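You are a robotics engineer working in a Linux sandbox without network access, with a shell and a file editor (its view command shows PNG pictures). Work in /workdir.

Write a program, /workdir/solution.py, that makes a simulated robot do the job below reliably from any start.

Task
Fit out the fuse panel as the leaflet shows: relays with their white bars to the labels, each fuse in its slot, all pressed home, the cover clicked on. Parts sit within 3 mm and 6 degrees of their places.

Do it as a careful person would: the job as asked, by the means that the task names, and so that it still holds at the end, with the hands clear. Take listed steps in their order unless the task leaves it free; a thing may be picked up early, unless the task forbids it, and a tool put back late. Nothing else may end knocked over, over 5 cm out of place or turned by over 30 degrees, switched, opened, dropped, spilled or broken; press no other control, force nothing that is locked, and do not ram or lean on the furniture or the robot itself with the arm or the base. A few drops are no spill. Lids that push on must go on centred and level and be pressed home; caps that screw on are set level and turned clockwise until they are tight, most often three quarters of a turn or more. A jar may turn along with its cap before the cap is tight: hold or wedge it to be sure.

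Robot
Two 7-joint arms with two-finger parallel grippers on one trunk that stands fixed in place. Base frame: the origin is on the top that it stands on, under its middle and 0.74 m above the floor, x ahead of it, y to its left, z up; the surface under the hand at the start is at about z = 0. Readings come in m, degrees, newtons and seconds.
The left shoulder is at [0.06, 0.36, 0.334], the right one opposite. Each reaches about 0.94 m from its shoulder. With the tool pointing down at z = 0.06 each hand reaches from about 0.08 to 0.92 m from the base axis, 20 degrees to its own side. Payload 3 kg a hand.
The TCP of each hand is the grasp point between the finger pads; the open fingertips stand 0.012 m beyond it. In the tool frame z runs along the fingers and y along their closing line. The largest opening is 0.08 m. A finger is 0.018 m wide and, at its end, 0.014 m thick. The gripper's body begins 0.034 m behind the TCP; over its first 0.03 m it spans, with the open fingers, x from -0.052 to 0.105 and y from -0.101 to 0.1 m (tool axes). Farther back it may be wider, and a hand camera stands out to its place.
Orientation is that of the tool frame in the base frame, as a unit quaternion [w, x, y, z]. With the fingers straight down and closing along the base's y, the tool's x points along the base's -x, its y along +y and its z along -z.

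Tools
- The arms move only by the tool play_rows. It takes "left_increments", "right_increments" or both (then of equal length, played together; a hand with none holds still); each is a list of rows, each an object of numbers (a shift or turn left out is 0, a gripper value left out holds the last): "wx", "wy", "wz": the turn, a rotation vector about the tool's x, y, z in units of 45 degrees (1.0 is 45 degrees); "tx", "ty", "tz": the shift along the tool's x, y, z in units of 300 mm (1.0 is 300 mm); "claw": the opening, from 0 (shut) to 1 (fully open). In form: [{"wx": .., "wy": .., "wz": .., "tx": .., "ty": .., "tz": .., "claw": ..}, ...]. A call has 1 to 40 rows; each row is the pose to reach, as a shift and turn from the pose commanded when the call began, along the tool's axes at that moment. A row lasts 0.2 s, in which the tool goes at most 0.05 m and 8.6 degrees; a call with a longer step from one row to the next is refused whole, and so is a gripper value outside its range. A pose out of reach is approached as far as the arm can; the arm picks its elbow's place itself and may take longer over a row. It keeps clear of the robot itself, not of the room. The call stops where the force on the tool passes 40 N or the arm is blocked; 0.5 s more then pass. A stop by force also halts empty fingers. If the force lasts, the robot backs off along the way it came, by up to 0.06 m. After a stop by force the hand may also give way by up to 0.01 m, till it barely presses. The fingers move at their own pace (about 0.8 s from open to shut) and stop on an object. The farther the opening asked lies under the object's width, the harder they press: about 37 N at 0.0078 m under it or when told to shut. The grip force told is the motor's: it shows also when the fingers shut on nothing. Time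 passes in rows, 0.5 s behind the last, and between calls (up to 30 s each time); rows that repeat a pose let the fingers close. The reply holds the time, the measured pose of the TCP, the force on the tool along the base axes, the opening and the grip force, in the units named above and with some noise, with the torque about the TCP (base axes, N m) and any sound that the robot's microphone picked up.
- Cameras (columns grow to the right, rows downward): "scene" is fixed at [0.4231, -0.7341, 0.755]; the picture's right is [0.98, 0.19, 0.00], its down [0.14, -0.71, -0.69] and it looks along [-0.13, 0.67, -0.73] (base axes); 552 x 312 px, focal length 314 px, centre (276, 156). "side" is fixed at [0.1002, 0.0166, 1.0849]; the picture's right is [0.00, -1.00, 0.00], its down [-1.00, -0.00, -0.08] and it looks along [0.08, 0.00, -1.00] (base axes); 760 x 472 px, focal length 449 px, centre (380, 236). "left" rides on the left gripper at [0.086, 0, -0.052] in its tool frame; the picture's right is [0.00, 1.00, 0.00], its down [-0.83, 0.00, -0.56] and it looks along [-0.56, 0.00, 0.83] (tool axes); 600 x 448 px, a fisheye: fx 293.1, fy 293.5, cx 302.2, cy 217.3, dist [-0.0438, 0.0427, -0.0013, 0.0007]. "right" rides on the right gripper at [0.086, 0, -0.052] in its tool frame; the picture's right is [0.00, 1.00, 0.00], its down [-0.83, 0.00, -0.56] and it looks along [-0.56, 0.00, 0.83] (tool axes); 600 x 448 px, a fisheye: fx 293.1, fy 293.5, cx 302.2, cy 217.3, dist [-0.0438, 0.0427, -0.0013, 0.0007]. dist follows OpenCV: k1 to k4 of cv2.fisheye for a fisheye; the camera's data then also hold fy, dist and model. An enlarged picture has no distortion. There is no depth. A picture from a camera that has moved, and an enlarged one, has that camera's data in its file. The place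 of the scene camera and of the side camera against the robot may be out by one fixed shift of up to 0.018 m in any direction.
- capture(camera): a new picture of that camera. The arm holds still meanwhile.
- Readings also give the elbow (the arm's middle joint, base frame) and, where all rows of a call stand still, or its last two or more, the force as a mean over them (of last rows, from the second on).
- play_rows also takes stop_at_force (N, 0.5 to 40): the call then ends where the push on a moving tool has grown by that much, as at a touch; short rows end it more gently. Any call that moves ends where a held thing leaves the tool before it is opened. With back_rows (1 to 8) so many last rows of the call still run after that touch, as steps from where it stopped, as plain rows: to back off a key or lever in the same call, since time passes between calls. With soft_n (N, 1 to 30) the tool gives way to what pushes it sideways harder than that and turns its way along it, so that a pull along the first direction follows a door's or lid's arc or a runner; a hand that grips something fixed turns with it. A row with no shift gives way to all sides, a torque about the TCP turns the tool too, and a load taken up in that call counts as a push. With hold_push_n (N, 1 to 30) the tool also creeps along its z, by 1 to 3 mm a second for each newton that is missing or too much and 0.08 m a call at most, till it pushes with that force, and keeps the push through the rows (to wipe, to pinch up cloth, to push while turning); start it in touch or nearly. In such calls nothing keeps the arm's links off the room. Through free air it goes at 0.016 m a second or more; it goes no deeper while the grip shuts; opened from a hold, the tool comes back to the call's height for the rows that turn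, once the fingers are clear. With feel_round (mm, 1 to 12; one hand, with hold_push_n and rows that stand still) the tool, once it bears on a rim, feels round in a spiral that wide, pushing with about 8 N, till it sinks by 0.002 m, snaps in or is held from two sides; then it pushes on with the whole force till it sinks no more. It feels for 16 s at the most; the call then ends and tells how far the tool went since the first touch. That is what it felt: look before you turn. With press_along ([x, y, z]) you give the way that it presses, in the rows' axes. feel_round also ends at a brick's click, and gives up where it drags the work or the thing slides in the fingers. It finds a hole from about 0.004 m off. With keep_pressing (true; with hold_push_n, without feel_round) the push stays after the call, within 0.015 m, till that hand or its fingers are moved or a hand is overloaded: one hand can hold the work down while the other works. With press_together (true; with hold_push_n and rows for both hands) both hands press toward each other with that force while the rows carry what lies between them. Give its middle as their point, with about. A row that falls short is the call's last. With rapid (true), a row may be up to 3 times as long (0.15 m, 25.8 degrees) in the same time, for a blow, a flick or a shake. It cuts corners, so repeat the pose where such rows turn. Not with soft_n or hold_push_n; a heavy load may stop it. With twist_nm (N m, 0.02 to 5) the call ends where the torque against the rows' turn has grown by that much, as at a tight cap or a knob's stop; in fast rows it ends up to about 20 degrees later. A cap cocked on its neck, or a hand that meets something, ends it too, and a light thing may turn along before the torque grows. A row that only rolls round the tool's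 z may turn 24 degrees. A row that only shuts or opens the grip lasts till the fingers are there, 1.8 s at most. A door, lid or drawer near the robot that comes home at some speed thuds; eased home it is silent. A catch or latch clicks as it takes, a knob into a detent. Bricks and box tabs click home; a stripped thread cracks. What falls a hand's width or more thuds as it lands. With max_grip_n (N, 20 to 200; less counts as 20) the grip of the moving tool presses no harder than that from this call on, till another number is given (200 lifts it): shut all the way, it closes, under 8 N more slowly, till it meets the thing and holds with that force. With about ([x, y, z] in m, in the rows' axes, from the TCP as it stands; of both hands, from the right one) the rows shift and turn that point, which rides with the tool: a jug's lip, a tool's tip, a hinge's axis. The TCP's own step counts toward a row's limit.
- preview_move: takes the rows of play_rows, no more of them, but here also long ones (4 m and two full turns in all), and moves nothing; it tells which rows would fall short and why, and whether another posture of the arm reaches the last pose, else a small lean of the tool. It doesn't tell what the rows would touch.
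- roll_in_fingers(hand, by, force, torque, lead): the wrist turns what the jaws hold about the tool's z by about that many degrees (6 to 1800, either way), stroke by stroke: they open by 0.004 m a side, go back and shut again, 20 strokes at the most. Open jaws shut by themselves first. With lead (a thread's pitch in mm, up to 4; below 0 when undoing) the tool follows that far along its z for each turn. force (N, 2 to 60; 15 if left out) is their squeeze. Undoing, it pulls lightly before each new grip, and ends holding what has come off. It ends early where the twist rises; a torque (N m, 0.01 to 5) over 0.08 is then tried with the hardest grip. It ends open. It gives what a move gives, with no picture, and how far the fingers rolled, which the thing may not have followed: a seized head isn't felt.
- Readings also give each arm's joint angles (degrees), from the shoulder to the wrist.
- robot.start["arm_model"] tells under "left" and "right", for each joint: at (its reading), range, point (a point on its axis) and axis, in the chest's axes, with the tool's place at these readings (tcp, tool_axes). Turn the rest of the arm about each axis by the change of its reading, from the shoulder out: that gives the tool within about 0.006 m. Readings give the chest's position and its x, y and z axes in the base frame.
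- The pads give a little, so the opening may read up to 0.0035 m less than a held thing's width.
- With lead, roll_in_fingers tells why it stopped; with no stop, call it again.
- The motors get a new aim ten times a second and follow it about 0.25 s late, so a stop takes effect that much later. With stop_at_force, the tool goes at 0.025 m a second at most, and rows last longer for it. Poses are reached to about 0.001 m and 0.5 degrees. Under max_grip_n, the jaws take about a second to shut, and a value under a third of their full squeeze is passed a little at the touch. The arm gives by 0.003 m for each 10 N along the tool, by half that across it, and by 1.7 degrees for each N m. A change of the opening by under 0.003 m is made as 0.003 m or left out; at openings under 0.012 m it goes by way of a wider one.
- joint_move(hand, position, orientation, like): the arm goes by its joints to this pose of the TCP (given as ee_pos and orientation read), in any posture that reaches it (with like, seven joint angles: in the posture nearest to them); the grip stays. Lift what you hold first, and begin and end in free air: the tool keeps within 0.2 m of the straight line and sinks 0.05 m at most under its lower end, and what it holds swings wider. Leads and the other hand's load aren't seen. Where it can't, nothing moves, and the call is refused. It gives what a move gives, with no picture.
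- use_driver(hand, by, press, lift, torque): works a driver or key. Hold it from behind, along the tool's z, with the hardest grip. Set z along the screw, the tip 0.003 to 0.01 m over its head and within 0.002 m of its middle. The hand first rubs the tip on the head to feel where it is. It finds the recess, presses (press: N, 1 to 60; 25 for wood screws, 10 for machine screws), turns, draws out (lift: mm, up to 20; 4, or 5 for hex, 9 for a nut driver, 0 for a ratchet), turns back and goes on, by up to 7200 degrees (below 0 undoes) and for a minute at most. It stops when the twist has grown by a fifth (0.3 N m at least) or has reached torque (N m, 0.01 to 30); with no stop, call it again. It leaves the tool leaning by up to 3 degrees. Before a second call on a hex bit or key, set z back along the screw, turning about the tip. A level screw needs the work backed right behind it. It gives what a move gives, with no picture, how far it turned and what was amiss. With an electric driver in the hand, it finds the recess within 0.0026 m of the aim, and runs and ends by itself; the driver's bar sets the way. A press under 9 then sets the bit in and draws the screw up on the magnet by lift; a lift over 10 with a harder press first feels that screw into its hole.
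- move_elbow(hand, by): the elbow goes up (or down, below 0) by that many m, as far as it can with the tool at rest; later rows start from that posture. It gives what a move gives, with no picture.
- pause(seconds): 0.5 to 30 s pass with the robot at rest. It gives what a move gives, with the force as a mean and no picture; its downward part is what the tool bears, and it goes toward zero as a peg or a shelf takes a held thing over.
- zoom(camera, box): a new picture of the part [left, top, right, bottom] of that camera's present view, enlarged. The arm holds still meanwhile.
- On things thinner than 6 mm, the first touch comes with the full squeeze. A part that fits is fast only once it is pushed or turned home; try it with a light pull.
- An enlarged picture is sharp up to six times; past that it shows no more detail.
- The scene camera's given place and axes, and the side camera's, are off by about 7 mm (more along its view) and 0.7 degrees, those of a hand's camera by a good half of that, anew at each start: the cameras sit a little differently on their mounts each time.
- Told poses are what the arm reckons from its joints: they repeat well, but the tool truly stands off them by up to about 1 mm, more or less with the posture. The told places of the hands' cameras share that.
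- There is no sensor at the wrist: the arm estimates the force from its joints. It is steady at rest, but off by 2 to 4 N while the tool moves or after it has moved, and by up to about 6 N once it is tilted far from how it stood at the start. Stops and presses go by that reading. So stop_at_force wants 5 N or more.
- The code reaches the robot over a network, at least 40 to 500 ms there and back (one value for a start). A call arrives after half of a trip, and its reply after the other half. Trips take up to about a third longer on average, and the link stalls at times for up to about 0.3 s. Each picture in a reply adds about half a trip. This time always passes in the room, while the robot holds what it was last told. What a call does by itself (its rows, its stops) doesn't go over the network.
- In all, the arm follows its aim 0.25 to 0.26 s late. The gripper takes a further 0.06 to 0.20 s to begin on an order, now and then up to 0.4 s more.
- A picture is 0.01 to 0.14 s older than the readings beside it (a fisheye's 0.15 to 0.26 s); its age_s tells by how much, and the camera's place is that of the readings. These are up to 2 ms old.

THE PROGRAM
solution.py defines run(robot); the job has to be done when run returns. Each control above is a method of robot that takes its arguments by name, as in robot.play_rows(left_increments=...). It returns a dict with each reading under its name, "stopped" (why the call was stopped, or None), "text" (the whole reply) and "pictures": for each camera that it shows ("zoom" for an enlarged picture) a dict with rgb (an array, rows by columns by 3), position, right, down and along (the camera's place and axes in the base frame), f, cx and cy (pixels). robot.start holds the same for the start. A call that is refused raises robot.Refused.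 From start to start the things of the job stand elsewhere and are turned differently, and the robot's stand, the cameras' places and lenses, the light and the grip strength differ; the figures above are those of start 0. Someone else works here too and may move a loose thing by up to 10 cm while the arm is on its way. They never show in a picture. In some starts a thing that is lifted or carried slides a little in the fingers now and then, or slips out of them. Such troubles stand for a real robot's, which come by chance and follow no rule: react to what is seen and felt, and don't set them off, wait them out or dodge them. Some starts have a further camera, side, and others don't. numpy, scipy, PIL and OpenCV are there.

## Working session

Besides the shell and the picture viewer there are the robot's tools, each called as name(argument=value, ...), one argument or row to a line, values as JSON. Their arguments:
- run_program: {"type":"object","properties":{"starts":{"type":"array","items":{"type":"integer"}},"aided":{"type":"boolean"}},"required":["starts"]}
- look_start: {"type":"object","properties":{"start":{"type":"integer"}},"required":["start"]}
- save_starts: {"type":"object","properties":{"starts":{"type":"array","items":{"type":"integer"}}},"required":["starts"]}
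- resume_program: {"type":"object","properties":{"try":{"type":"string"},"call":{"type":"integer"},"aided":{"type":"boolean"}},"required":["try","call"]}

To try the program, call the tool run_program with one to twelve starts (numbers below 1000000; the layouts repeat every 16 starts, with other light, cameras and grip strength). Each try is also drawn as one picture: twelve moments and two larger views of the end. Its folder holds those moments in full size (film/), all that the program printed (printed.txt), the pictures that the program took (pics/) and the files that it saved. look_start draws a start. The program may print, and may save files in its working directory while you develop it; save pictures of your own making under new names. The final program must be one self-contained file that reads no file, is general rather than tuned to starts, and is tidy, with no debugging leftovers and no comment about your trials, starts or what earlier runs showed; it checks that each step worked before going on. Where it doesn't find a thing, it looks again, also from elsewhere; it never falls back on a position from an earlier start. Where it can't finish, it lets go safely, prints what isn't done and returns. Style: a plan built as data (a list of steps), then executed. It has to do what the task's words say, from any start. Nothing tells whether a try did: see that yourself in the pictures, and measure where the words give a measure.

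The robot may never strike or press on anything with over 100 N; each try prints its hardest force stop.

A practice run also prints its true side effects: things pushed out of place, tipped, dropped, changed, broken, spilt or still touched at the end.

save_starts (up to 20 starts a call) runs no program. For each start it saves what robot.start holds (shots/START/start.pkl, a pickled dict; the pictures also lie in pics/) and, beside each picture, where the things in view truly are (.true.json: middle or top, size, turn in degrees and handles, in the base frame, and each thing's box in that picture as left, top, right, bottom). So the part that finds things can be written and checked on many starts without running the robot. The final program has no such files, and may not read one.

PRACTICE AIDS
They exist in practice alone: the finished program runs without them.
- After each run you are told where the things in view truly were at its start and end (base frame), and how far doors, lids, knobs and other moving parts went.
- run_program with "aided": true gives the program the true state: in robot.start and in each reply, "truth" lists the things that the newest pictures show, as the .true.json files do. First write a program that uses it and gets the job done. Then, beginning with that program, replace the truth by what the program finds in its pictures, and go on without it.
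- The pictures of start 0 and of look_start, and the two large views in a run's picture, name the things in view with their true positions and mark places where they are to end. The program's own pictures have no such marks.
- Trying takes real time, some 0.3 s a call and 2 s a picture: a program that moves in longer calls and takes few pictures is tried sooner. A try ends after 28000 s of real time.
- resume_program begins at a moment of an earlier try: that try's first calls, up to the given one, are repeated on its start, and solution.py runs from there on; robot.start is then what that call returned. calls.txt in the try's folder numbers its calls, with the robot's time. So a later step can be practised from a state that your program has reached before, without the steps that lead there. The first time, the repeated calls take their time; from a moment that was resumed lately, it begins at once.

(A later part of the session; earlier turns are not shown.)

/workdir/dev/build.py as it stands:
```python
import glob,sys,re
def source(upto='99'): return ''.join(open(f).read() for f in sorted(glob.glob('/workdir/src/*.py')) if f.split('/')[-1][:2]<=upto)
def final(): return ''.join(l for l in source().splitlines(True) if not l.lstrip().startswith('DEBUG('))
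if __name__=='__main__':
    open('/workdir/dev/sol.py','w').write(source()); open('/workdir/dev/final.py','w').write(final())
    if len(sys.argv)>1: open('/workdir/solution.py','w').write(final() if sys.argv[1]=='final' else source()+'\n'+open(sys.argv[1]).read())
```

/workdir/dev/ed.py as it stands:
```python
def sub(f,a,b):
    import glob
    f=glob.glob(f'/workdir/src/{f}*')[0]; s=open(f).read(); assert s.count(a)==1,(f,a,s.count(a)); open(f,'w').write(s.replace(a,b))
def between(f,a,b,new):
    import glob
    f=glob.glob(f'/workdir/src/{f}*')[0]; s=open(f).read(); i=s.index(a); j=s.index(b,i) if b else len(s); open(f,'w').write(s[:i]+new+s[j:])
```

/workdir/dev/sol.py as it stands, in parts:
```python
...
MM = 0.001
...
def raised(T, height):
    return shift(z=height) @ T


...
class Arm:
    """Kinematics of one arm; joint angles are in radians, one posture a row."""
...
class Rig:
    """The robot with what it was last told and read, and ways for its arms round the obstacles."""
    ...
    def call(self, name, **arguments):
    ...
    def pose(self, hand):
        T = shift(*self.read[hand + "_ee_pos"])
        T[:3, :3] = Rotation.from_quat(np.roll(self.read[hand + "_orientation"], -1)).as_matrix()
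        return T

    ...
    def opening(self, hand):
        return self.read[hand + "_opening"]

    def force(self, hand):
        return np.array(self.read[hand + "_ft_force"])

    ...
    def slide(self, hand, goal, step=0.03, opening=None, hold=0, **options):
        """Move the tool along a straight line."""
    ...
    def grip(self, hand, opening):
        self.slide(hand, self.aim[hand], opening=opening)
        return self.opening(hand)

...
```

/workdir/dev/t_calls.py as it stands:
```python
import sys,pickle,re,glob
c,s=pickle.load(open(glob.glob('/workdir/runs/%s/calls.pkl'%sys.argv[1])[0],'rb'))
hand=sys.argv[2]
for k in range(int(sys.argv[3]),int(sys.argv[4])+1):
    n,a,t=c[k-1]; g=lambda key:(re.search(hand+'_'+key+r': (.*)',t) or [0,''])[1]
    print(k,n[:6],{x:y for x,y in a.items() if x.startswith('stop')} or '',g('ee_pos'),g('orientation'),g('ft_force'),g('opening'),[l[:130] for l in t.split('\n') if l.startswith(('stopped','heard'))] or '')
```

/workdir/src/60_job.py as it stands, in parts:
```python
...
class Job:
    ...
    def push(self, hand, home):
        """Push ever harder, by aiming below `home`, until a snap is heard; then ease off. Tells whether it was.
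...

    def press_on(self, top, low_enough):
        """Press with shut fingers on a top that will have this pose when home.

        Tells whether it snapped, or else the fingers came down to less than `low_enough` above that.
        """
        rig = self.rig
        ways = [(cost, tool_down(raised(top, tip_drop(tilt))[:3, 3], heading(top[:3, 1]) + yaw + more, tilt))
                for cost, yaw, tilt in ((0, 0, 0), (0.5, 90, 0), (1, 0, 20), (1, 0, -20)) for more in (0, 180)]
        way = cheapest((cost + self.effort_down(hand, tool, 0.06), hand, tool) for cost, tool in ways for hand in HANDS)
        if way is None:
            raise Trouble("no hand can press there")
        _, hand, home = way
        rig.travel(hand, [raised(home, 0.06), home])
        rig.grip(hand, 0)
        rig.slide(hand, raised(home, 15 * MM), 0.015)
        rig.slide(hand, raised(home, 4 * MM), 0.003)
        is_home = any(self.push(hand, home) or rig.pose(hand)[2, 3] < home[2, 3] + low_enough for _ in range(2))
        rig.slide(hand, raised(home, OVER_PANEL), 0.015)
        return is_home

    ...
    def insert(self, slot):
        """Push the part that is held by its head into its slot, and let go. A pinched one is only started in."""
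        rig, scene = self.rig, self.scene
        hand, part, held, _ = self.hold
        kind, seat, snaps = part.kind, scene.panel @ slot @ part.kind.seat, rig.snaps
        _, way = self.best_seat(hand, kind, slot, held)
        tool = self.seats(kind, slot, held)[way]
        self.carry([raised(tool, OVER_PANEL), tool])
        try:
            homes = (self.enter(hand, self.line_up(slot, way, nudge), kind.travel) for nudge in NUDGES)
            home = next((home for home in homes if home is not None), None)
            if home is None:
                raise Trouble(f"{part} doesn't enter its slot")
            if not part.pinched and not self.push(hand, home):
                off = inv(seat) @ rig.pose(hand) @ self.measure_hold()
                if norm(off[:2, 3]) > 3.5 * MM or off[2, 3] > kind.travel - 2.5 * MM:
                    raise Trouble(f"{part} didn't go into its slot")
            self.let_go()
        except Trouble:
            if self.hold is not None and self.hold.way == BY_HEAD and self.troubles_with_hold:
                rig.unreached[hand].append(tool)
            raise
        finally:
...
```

View /workdir/v/a.png

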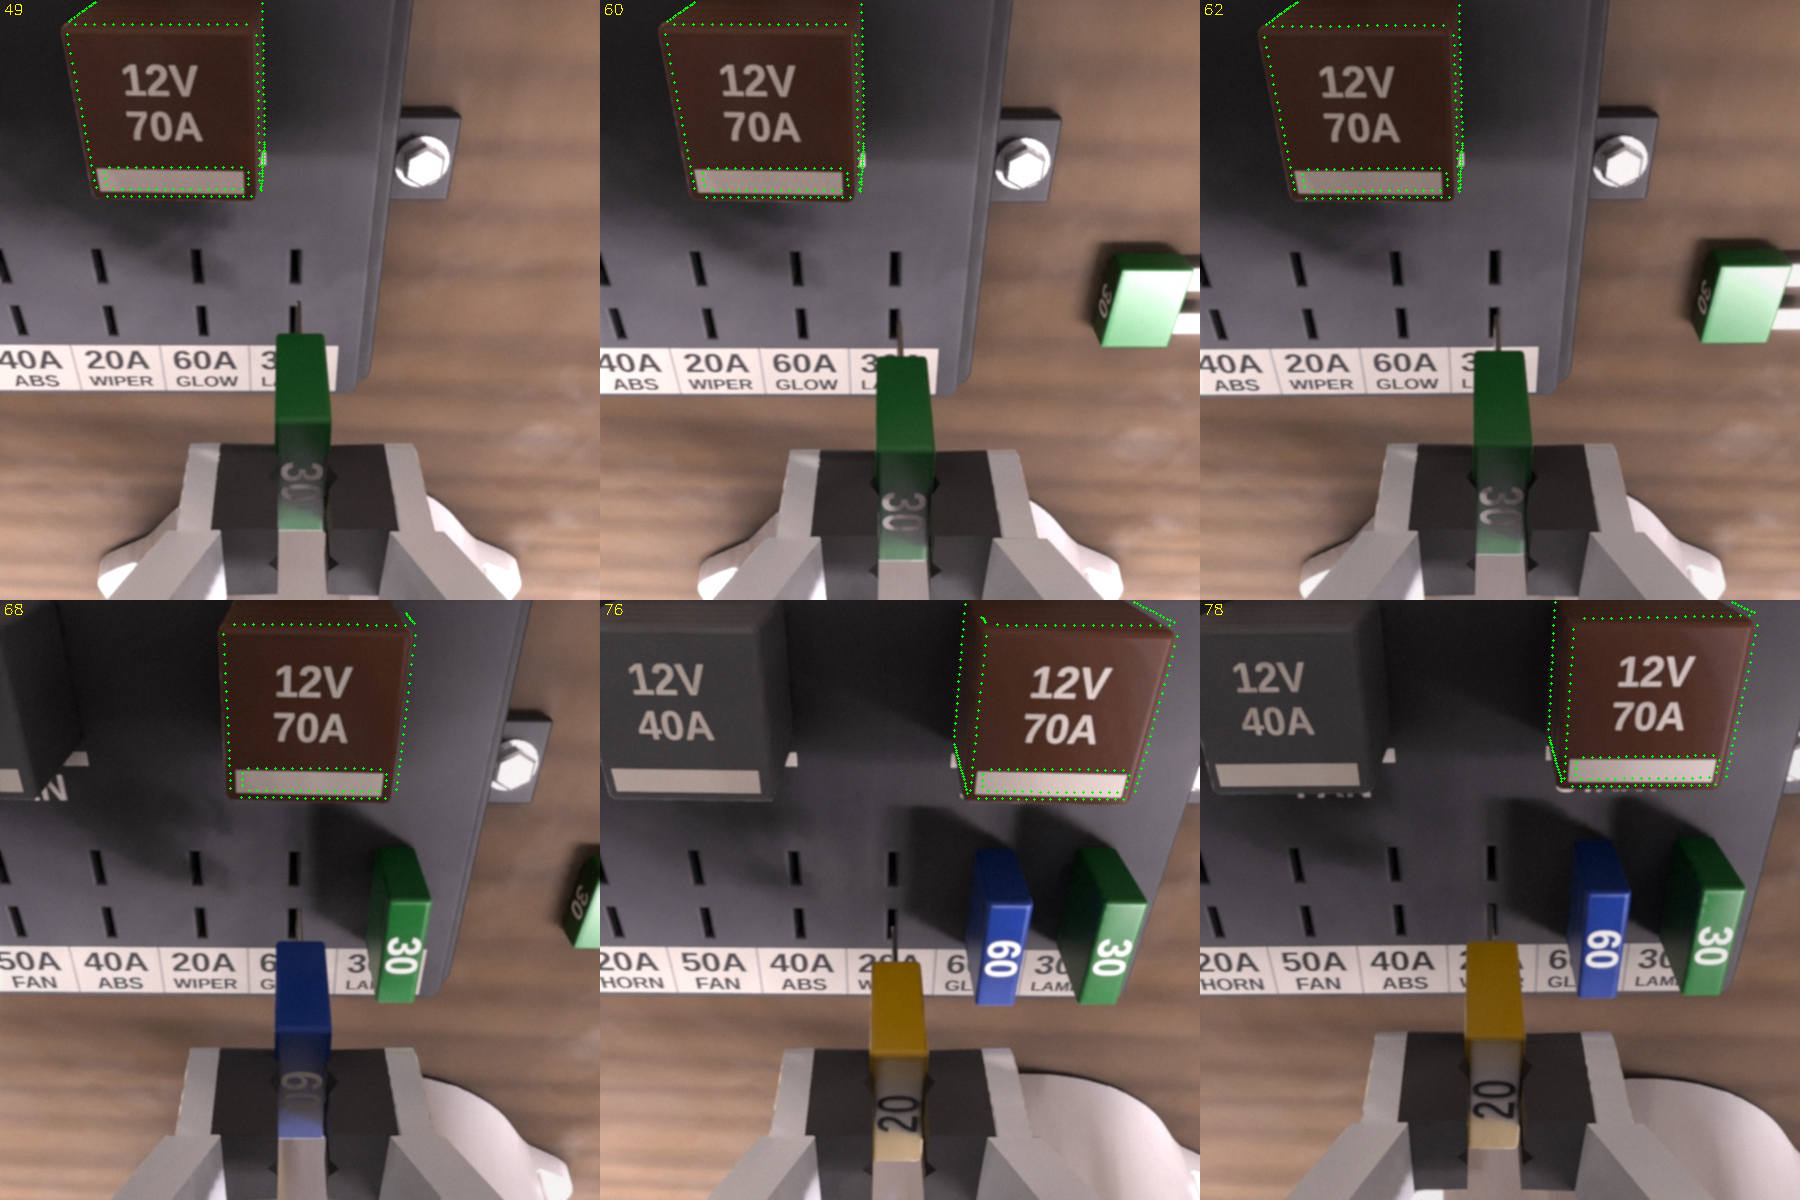

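```bash
cd /workdir/dev; cat > e_rel.py <<'E'
def DEBUG(*a): pass
def run(robot):
    robot.start['pictures']={'left':None,'right':None}
    robot.start.setdefault('chest position',[0,0,0.334])
    Arm.__init__=lambda *a:None; robot.start['arm_model']={'left':0,'right':0}
    rig=Rig(robot,lambda:[]); hand='left'
    def tell(r):
        t=r.get('truth'); t=t if isinstance(t,list) else sum(t.values(),[]) if isinstance(t,dict) else []
        for x in t:
            if 'relay' in str(x)[:60]: print(str(x)[:230])
    tell(rig.call('capture',camera=hand))
    rig.slide(hand,raised(rig.aim[hand],-4.5*MM),0.001,hold=3); rig.slide(hand,raised(rig.aim[hand],4.5*MM),0.002,hold=1)
    rig.grip(hand,rig.opening(hand)+9*MM); rig.slide(hand,raised(rig.aim[hand],0.12),0.01)
    r=rig.call('capture',camera='scene'); tell(r); d=r['pictures']['scene']
    p=np.array([0.291,-0.29,0.05])-d['position']; u=[p@d['right']/(p@d['along'])*d['f']+d['cx'],p@d['down']/(p@d['along'])*d['f']+d['cy']]
    z=rig.call('zoom',camera='scene',box=[int(u[0]-40),int(u[1]-32),int(u[0]+40),int(u[1]+32)]); tell(z)
    cv2.imwrite('seq.png',z['pictures']['zoom']['rgb'][...,::-1])
E
python3 build.py e_rel.py
```

```text
(no output)
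```

resume_program(
  try="032_start218",
  call=319,
  aided=true,
)

```text
start 218: the program ran to its end; ended at 638 s after 7 calls; force stops 0; side effects: none; picture: runs/035_start218/film.png
truly, at the start (base frame, m): blue fuse middle [0.105, -0.169, 0.004], turned 81.0 degrees; green fuse middle [0.347, 0.116, 0.004], turned -177.0 degrees; yellow fuse middle [0.182, -0.187, 0.004], turned 128.0 degrees; red fuse middle [0.092, 0.102, 0.004], turned -156.0 degrees; orange fuse middle [0.525, 0.091, 0.004], turned 114.0 degrees; yellow fuse middle [0.43, -0.171, 0.004], turned -34.0 degrees; blue fuse middle [0.141, -0.107, 0.004], turned -57.0 degrees; green fuse middle [0.451, -0.328, 0.004], turned 5.0 degrees; grey relay middle [0.08, -0.226, 0.014], turned -41.0 degrees; grey relay middle [0.449, 0.0, 0.014], turned 107.0 degrees; brown relay middle [0.399, 0.013, 0.014], turned -96.0 degrees; clear fuse panel cover middle [0.202, -0.605, 0.03], turned -58.0 degrees; fuse panel leaflet middle [0.605, -0.194, 0.133], turned -96.0 degrees; wooden fuse holder middle [0.285, -0.02, 0.009], turned -90.0 degrees
truly, at the end (base frame, m): blue fuse middle [0.295, -0.015, 0.022], turned 21.0 degrees; green fuse middle [0.238, -0.351, 0.045], turned 90.0 degrees; yellow fuse middle [0.182, -0.187, 0.004], turned 128.0 degrees; red fuse middle [0.092, 0.102, 0.004], turned -156.0 degrees; orange fuse middle [0.525, 0.091, 0.004], turned 114.0 degrees; yellow fuse middle [0.43, -0.171, 0.004], turned -34.0 degrees; blue fuse middle [0.141, -0.107, 0.004], turned -57.0 degrees; green fuse middle [0.451, -0.328, 0.004], turned 5.0 degrees; grey relay middle [0.291, -0.21, 0.042], turned -90.0 degrees; grey relay middle [0.291, -0.27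, 0.042], turned -90.0 degrees; brown relay middle [0.291, -0.33, 0.045], turned -90.0 degrees; clear fuse panel cover middle [0.202, -0.605, 0.03], turned -58.0 degrees; wooden fuse holder middle [0.285, -0.02, 0.009], turned -90.0 degrees; fuse panel leaflet middle [0.605, -0.194, 0.133], turned -96.0 degrees
{'name': 'grey relay', 'centre': [0.291, -0.21, 0.042], 'size': [0.028, 0.028, 0.037], 'yaw': -90.0, 'tilt': 1, 'foot_top_z': [0.023, 0.061]}
{'name': 'grey relay', 'centre': [0.291, -0.27, 0.042], 'size': [0.028, 0.028, 0.037], 'yaw': -90.0, 'tilt': 1, 'foot_top_z': [0.023, 0.06]}
{'name': 'brown relay', 'centre': [0.291, -0.33, 0.045], 'size': [0.028, 0.028, 0.037], 'yaw': -90.0, 'tilt': 2, 'foot_top_z': [0.026, 0.064]}
{'name': 'grey relay', 'centre': [0.291, -0.21, 0.042], 'size': [0.028, 0.028, 0.037], 'yaw': -90.0, 'tilt': 1, 'foot_top_z': [0.023, 0.061]}
{'name': 'grey relay', 'centre': [0.291, -0.27, 0.042], 'size': [0.028, 0.028, 0.037], 'yaw': -90.0, 'tilt': 1, 'foot_top_z': [0.023, 0.06]}
{'name': 'brown relay', 'centre': [0.291, -0.33, 0.045], 'size': [0.028, 0.028, 0.037], 'yaw': -90.0, 'tilt': 2, 'foot_top_z': [0.026, 0.064]}
{'name': 'grey relay', 'centre': [0.291, -0.21, 0.042], 'size': [0.028, 0.028, 0.037], 'yaw': -90.0, 'tilt': 1, 'foot_top_z': [0.023, 0.061]}
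{'name': 'grey relay', 'centre': [0.291, -0.27, 0.042], 'size': [0.028, 0.028, 0.037], 'yaw': -90.0, 'tilt': 1, 'foot_top_z': [0.023, 0.06]}
{'name': 'brown relay', 'centre': [0.291, -0.33, 0.045], 'size': [0.028, 0.028, 0.037], 'yaw': -90.0, 'tilt': 2, 'foot_top_z': [0.026, 0.064]}
```

View /workdir/runs/035_start218/seq.png

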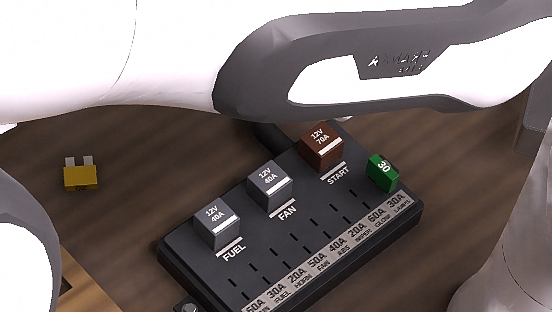

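```bash
cd /workdir/dev; python3 t_calls.py 032_start218 left 121 130 | cut -c1-200; python3 t_calls.py 032_start218 right 121 130 | cut -c1-200;  sed -n '136,150p' ../runs/032_start218/log.txt | cut -c1-150
```

```text
121 play_r  [0.29, -0.3304, 0.0731] [-0.006, 0.711, 0.703, 0.003] [0.3, 0.0, 0.2] 0.0273 
122 play_r  [0.2909, -0.3295, 0.0728] [-0.005, 0.711, 0.703, 0.003] [0.1, -0.2, 0.2] 0.0273 
123 play_r  [0.2909, -0.33, 0.0676] [-0.007, 0.711, 0.703, 0.003] [-0.7, 2.4, 6.7] 0.0273 
124 play_r  [0.2907, -0.3296, 0.0623] [-0.001, 0.711, 0.703, 0.0] [-0.7, 0.4, 19.7] 0.0273 
125 play_r  [0.2908, -0.3295, 0.06] [0.003, 0.711, 0.703, 0.0] [-0.4, -2.4, 22.0] 0.0273 ['heard: snap']
126 play_r  [0.2909, -0.3299, 0.06] [-0.004, 0.711, 0.703, 0.004] [-0.9, 0.5, 1.7] 0.0273 
127 play_r  [0.2909, -0.3299, 0.0598] [-0.004, 0.711, 0.703, 0.004] [-0.9, 0.6, 1.3] 0.0363 
128 play_r  [0.2915, -0.33, 0.0895] [-0.004, 0.711, 0.703, 0.004] [-0.5, -0.2, 0.9] 0.0363 
129 play_r  [0.2907, -0.3303, 0.1345] [0.002, 0.708, 0.706, -0.001] [0.0, 0.0, -0.9] 0.0363 
130 zoom      
121 play_r  [0.2717, -0.7606, 0.4561] [0.003, -0.253, 0.968, -0.006] [0.8, 0.5, 0.4] 0.041 
122 play_r  [0.2717, -0.7606, 0.4561] [0.003, -0.253, 0.968, -0.006] [0.9, 0.7, 0.5] 0.041 
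123 play_r  [0.2717, -0.7606, 0.4562] [0.003, -0.253, 0.968, -0.006] [0.7, 0.6, 0.4] 0.041 
124 play_r  [0.2716, -0.7605, 0.4563] [0.003, -0.253, 0.968, -0.006] [0.8, 0.7, 0.2] 0.041 
125 play_r  [0.2716, -0.7605, 0.4564] [0.003, -0.253, 0.968, -0.006] [0.7, 0.5, 0.5] 0.041 ['heard: snap']
126 play_r  [0.2717, -0.7606, 0.4561] [0.003, -0.253, 0.968, -0.006] [0.7, 0.7, 0.5] 0.041 
127 play_r  [0.2717, -0.7606, 0.4561] [0.003, -0.253, 0.968, -0.006] [0.7, 0.6, 0.3] 0.041 
128 play_r  [0.2717, -0.7606, 0.4561] [0.003, -0.253, 0.968, -0.006] [0.7, 0.5, 0.5] 0.041 
129 play_r  [0.2717, -0.7606, 0.4561] [0.002, -0.253, 0.967, -0.006] [0.7, 0.4, 0.3] 0.041 
130 zoom      
 727.5 c377 refused joint_move was refused: it found no way there; nothing moved
 728.4 c378 refused joint_move was refused: it found no way there; nothing moved
 734.4 c383 #59 in_hand ((0.7508, 0.7507), [0.10 1.01 0.24 -0.25 -0.48 0.74])
 734.4 c384 #60 panel (0.9582, [0.81 -0.44 0.21 -0.05 0.22 -0.03])
 740.8 c387 entry ([0.32 0.08], 0.001464, [-0.30 2.60 7.30], None)
 742.0 c389 #61 in_hand ((0.8093), [0.13 -0.04 -0.05 0.02 -0.02 0.09])
 742.0 c390 #62 panel (0.9583, [0.63 -0.55 0.07 -0.09 0.25 -0.04])
 746.6 c392 entry ([0.16 -0.08], 0.003082, [-1.10 2.10 5.60], None)
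 750.1 c396 #63 in_slot (0.8429, [-2.21 -0.29 3.30 -0.13 -0.25 -0.17])
 759.1 c402 push ([-2.20 0.50 24.50], 0.0048, 0, None)
 760.9 c403   play_rows heard: snap
 760.9 c403 push ([-0.20 -3.20 21.80], 0.0012, 1, None)
 763.8 c405 step fit the blue fuse
 763.8 c405 direct (the blue fuse, right, 1.263, 0.527)
 778.1 c412 #64 hover (0.945, [1.44 -0.08 0.23 -0.04 0.10 -0.14])
```

```bash
cd /workdir/dev; cat > e_rel.py <<'E'
def DEBUG(*a): pass
def run(robot):
    robot.start['pictures']={'left':None,'right':None}
    robot.start.setdefault('chest position',[0,0,0.334])
    Arm.__init__=lambda *a:None; robot.start['arm_model']={'left':0,'right':0}
    rig=Rig(robot,lambda:[]); hand='left'
    def tell(tag):
        r=rig.call('capture',camera=hand)
        t=r.get('truth'); t=t if isinstance(t,list) else sum(t.values(),[]) if isinstance(t,dict) else []
        for x in t:
            if 'brown' in x['name']: print(tag,r['t'],x['centre'],x['tilt'],x['foot_top_z'],rig.pose(hand)[2,3],rig.force(hand))
    tell('start')
    for k in range(3): rig.call('pause',seconds=20); tell('wait')
E
python3 build.py e_rel.py
```

```text
(no output)
```

resume_program(
  try="032_start218",
  call=129,
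  aided=true,
)

```text
start 218: the program crashed; ended at 281 s after 1 calls; force stops 0; side effects: none; picture: runs/036_start218/film.png
truly, at the start (base frame, m): blue fuse middle [0.105, -0.169, 0.004], turned 81.0 degrees; green fuse middle [0.347, 0.116, 0.004], turned -177.0 degrees; yellow fuse middle [0.182, -0.187, 0.004], turned 128.0 degrees; red fuse middle [0.092, 0.102, 0.004], turned -156.0 degrees; orange fuse middle [0.525, 0.091, 0.004], turned 114.0 degrees; yellow fuse middle [0.43, -0.171, 0.004], turned -34.0 degrees; blue fuse middle [0.141, -0.107, 0.004], turned -57.0 degrees; green fuse middle [0.451, -0.328, 0.004], turned 5.0 degrees; grey relay middle [0.08, -0.226, 0.014], turned -41.0 degrees; grey relay middle [0.449, 0.0, 0.014], turned 107.0 degrees; brown relay middle [0.399, 0.013, 0.014], turned -96.0 degrees; clear fuse panel cover middle [0.202, -0.605, 0.03], turned -58.0 degrees; fuse panel leaflet middle [0.605, -0.194, 0.133], turned -96.0 degrees; wooden fuse holder middle [0.285, -0.02, 0.009], turned -90.0 degrees
truly, at the end (base frame, m): blue fuse middle [0.105, -0.169, 0.004], turned 81.0 degrees; green fuse middle [0.347, 0.116, 0.004], turned -177.0 degrees; yellow fuse middle [0.182, -0.187, 0.004], turned 128.0 degrees; red fuse middle [0.092, 0.102, 0.004], turned -156.0 degrees; orange fuse middle [0.525, 0.091, 0.004], turned 114.0 degrees; yellow fuse middle [0.43, -0.171, 0.004], turned -34.0 degrees; blue fuse middle [0.141, -0.107, 0.004], turned -57.0 degrees; green fuse middle [0.451, -0.328, 0.004], turned 5.0 degrees; grey relay middle [0.08, -0.226, 0.014], turned -41.0 degrees; grey relay middle [0.449, 0.0, 0.014], turned 107.0 degrees; brown relay middle [0.291, -0.33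, 0.045], turned -90.0 degrees; clear fuse panel cover middle [0.202, -0.605, 0.03], turned -58.0 degrees; wooden fuse holder middle [0.285, -0.02, 0.009], turned -90.0 degrees; fuse panel leaflet middle [0.605, -0.194, 0.133], turned -96.0 degrees
Traceback (most recent call last):
  File "solution.py", line 2235, in run
    tell('start')
    ~~~~^^^^^^^^^
  File "solution.py", line 2234, in tell
    if 'brown' in x['name']: print(tag,r['t'],x['centre'],x['tilt'],x['foot_top_z'],rig.pose(hand)[2,3],rig.force(hand))
                                       ~^^^^^
KeyError: 't'
```

```bash
cd /workdir/dev && python3 - <<'E'
from ed import *
sub('60','''    def press_on(self''','''    def wedge(self, hand, goal):
        """Aim ever further below `goal` until the tool has come down to it; then ease off."""
        rig = self.rig
        for beyond in np.arange(2, 9) * MM:
            if rig.slide(hand, raised(goal, -beyond), MM, hold=2)["stopped"] or rig.pose(hand)[2, 3] < goal[2, 3]:
                break
        DEBUG("wedge", None, (beyond, rig.force(hand), rig.pose(hand)[2, 3] - goal[2, 3]))
        rig.slide(hand, raised(goal, MM), 2 * MM, hold=1)

    def press_on(self''')
sub('60','''            if not part.pinched and not self.push(hand, home):
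''','''            if part.pinched:
                self.wedge(hand, raised(home, kind.travel - 4.8 * MM))
            elif not self.push(hand, home):
''')
sub('60','A pinched one is only started in.','A pinched one is only wedged in.')
E
python3 build.py dbg.py; python3 lint.py; (OMP_NUM_THREADS=1 timeout 560 python3 fake.py "[13]" & OMP_NUM_THREADS=1 timeout 560 python3 fake.py "[10]"; wait) 2>&1 | cut -c1-400; sed -n '/def drag(self/,/def find_again/p' ../src/60_job.py; cd ..; cp -r src src_037
```

```text
unused def run
unused def __str__
write-only set() 2209 lines
10 RbrorL1.4 brorR1.0 grerR0.4 RblufL0.2 RDRAgL3.6(5cm,vs5.9) RgrerL1.4 grerR0.8 grefR2.2 PINCH[-1.  0. -0.] blufR1.3 PINCH[-1.  0. -0.] RyelfL0.8 yelfR1.2 PINCH[-1.  0. -0.] orafR1.3 PINCH[-1.  0.  0.] redfR1.7 yelfR0.3 RgrefR0.2 grefR0.6 blufR0.9 coveR1.4@45 | calls 500 jm 198 short 0 76s
13 RgrefR2.4 brorR2.6 grerL3.1 RDRAgL3.3(9cm,vs6.1) RgrerL2.5 grerR0.6 grefR0.3 blufR0.3 RDRAyR1.7(5cm,vs6.5) yelfR0.9 orafR0.7 RredfL1.8 redfR0.5 RyelfL2.7 yelfR0.6 grefR1.6 blufR1.3 coveR0.6@30 | calls 457 jm 166 short 0 91s
    def drag(self, part, hand, tool, opening, pull):
        """Feel for a part's top, and draw it along with the fingertips pressed on it."""
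        rig, place = self.rig, part.pose[:3, 3]
        part.drags += 1
        tool = self.hover(part, hand, backed(tool, HOVER), tool, opening)
        deepest = raised(tool, -np.ptp(apply(part.pose, corners(part.kind.body))[:, 2]) / 2)
        rig.slide(hand, backed(raised(tool, 4 * MM), 0.03), 0.02)
        if not rig.slide(hand, raised(tool, 4 * MM), 0.005, stop_at_force=TOUCH)["stopped"]:
            rig.slide(hand, deepest, 0.0015, stop_at_force=TOUCH)
        top = rig.pose(hand)[2, 3]
        DEBUG("felt", None, (rig.force(hand), top - tool[2, 3], top - deepest[2, 3]))
        if top > deepest[2, 3] + 2 * MM:
            rig.slide(hand, raised(rig.aim[hand], top - 2.5 * MM - rig.aim[hand][2, 3]), 0.001, hold=2)
            DEBUG("drag", None, (rig.force(hand), rig.pose(hand)[2, 3] - tool[2, 3]))
            rig.slide(hand, shift(*pull) @ rig.aim[hand], 0.004, hold=1, stop_at_force=3 * TOUCH)
            DEBUG("drag", None, (rig.force(hand), rig.pose(hand)[:3, 3] - tool[:3, 3]))
            place = place + pull
        rig.slide(hand, backed(rig.aim[hand], HOVER), 0.014)
        try:
            self.find_again(part, place, hand)
        except Trouble:
            rig.unreached[hand].append(tool)
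            raise

    def find_again(self, part, place, hand):
```

```bash
cd /workdir/dev && python3 - <<'E'
from ed import *
sub('60','''        rig, place = self.rig, part.pose[:3, 3]
        part.drags += 1
''','''        rig = self.rig
        part.drags += 1
''')
sub('60','''        top = rig.pose(hand)[2, 3]
        DEBUG("felt"''','''        top, place = rig.pose(hand)[2, 3], part.pose[:3, 3]
        DEBUG("felt"''')
E
python3 build.py dbg.py; cd ..; rm -r src_037; cp -r src src_037; python3 -c "import ast;ast.parse(open('solution.py').read())"; tail -3 solution.py | cut -c1-80; df -h /workdir | tail -1
```

```text
    except Exception: _tb.print_exc(file=__import__('sys').stdout)
    finally:
        _pickle.dump(_LOG,open('log.pkl','wb')); _pickle.dump((_CALLS,_SNAP),ope
/dev/vda        252G  4.2G   77G   6% /
```

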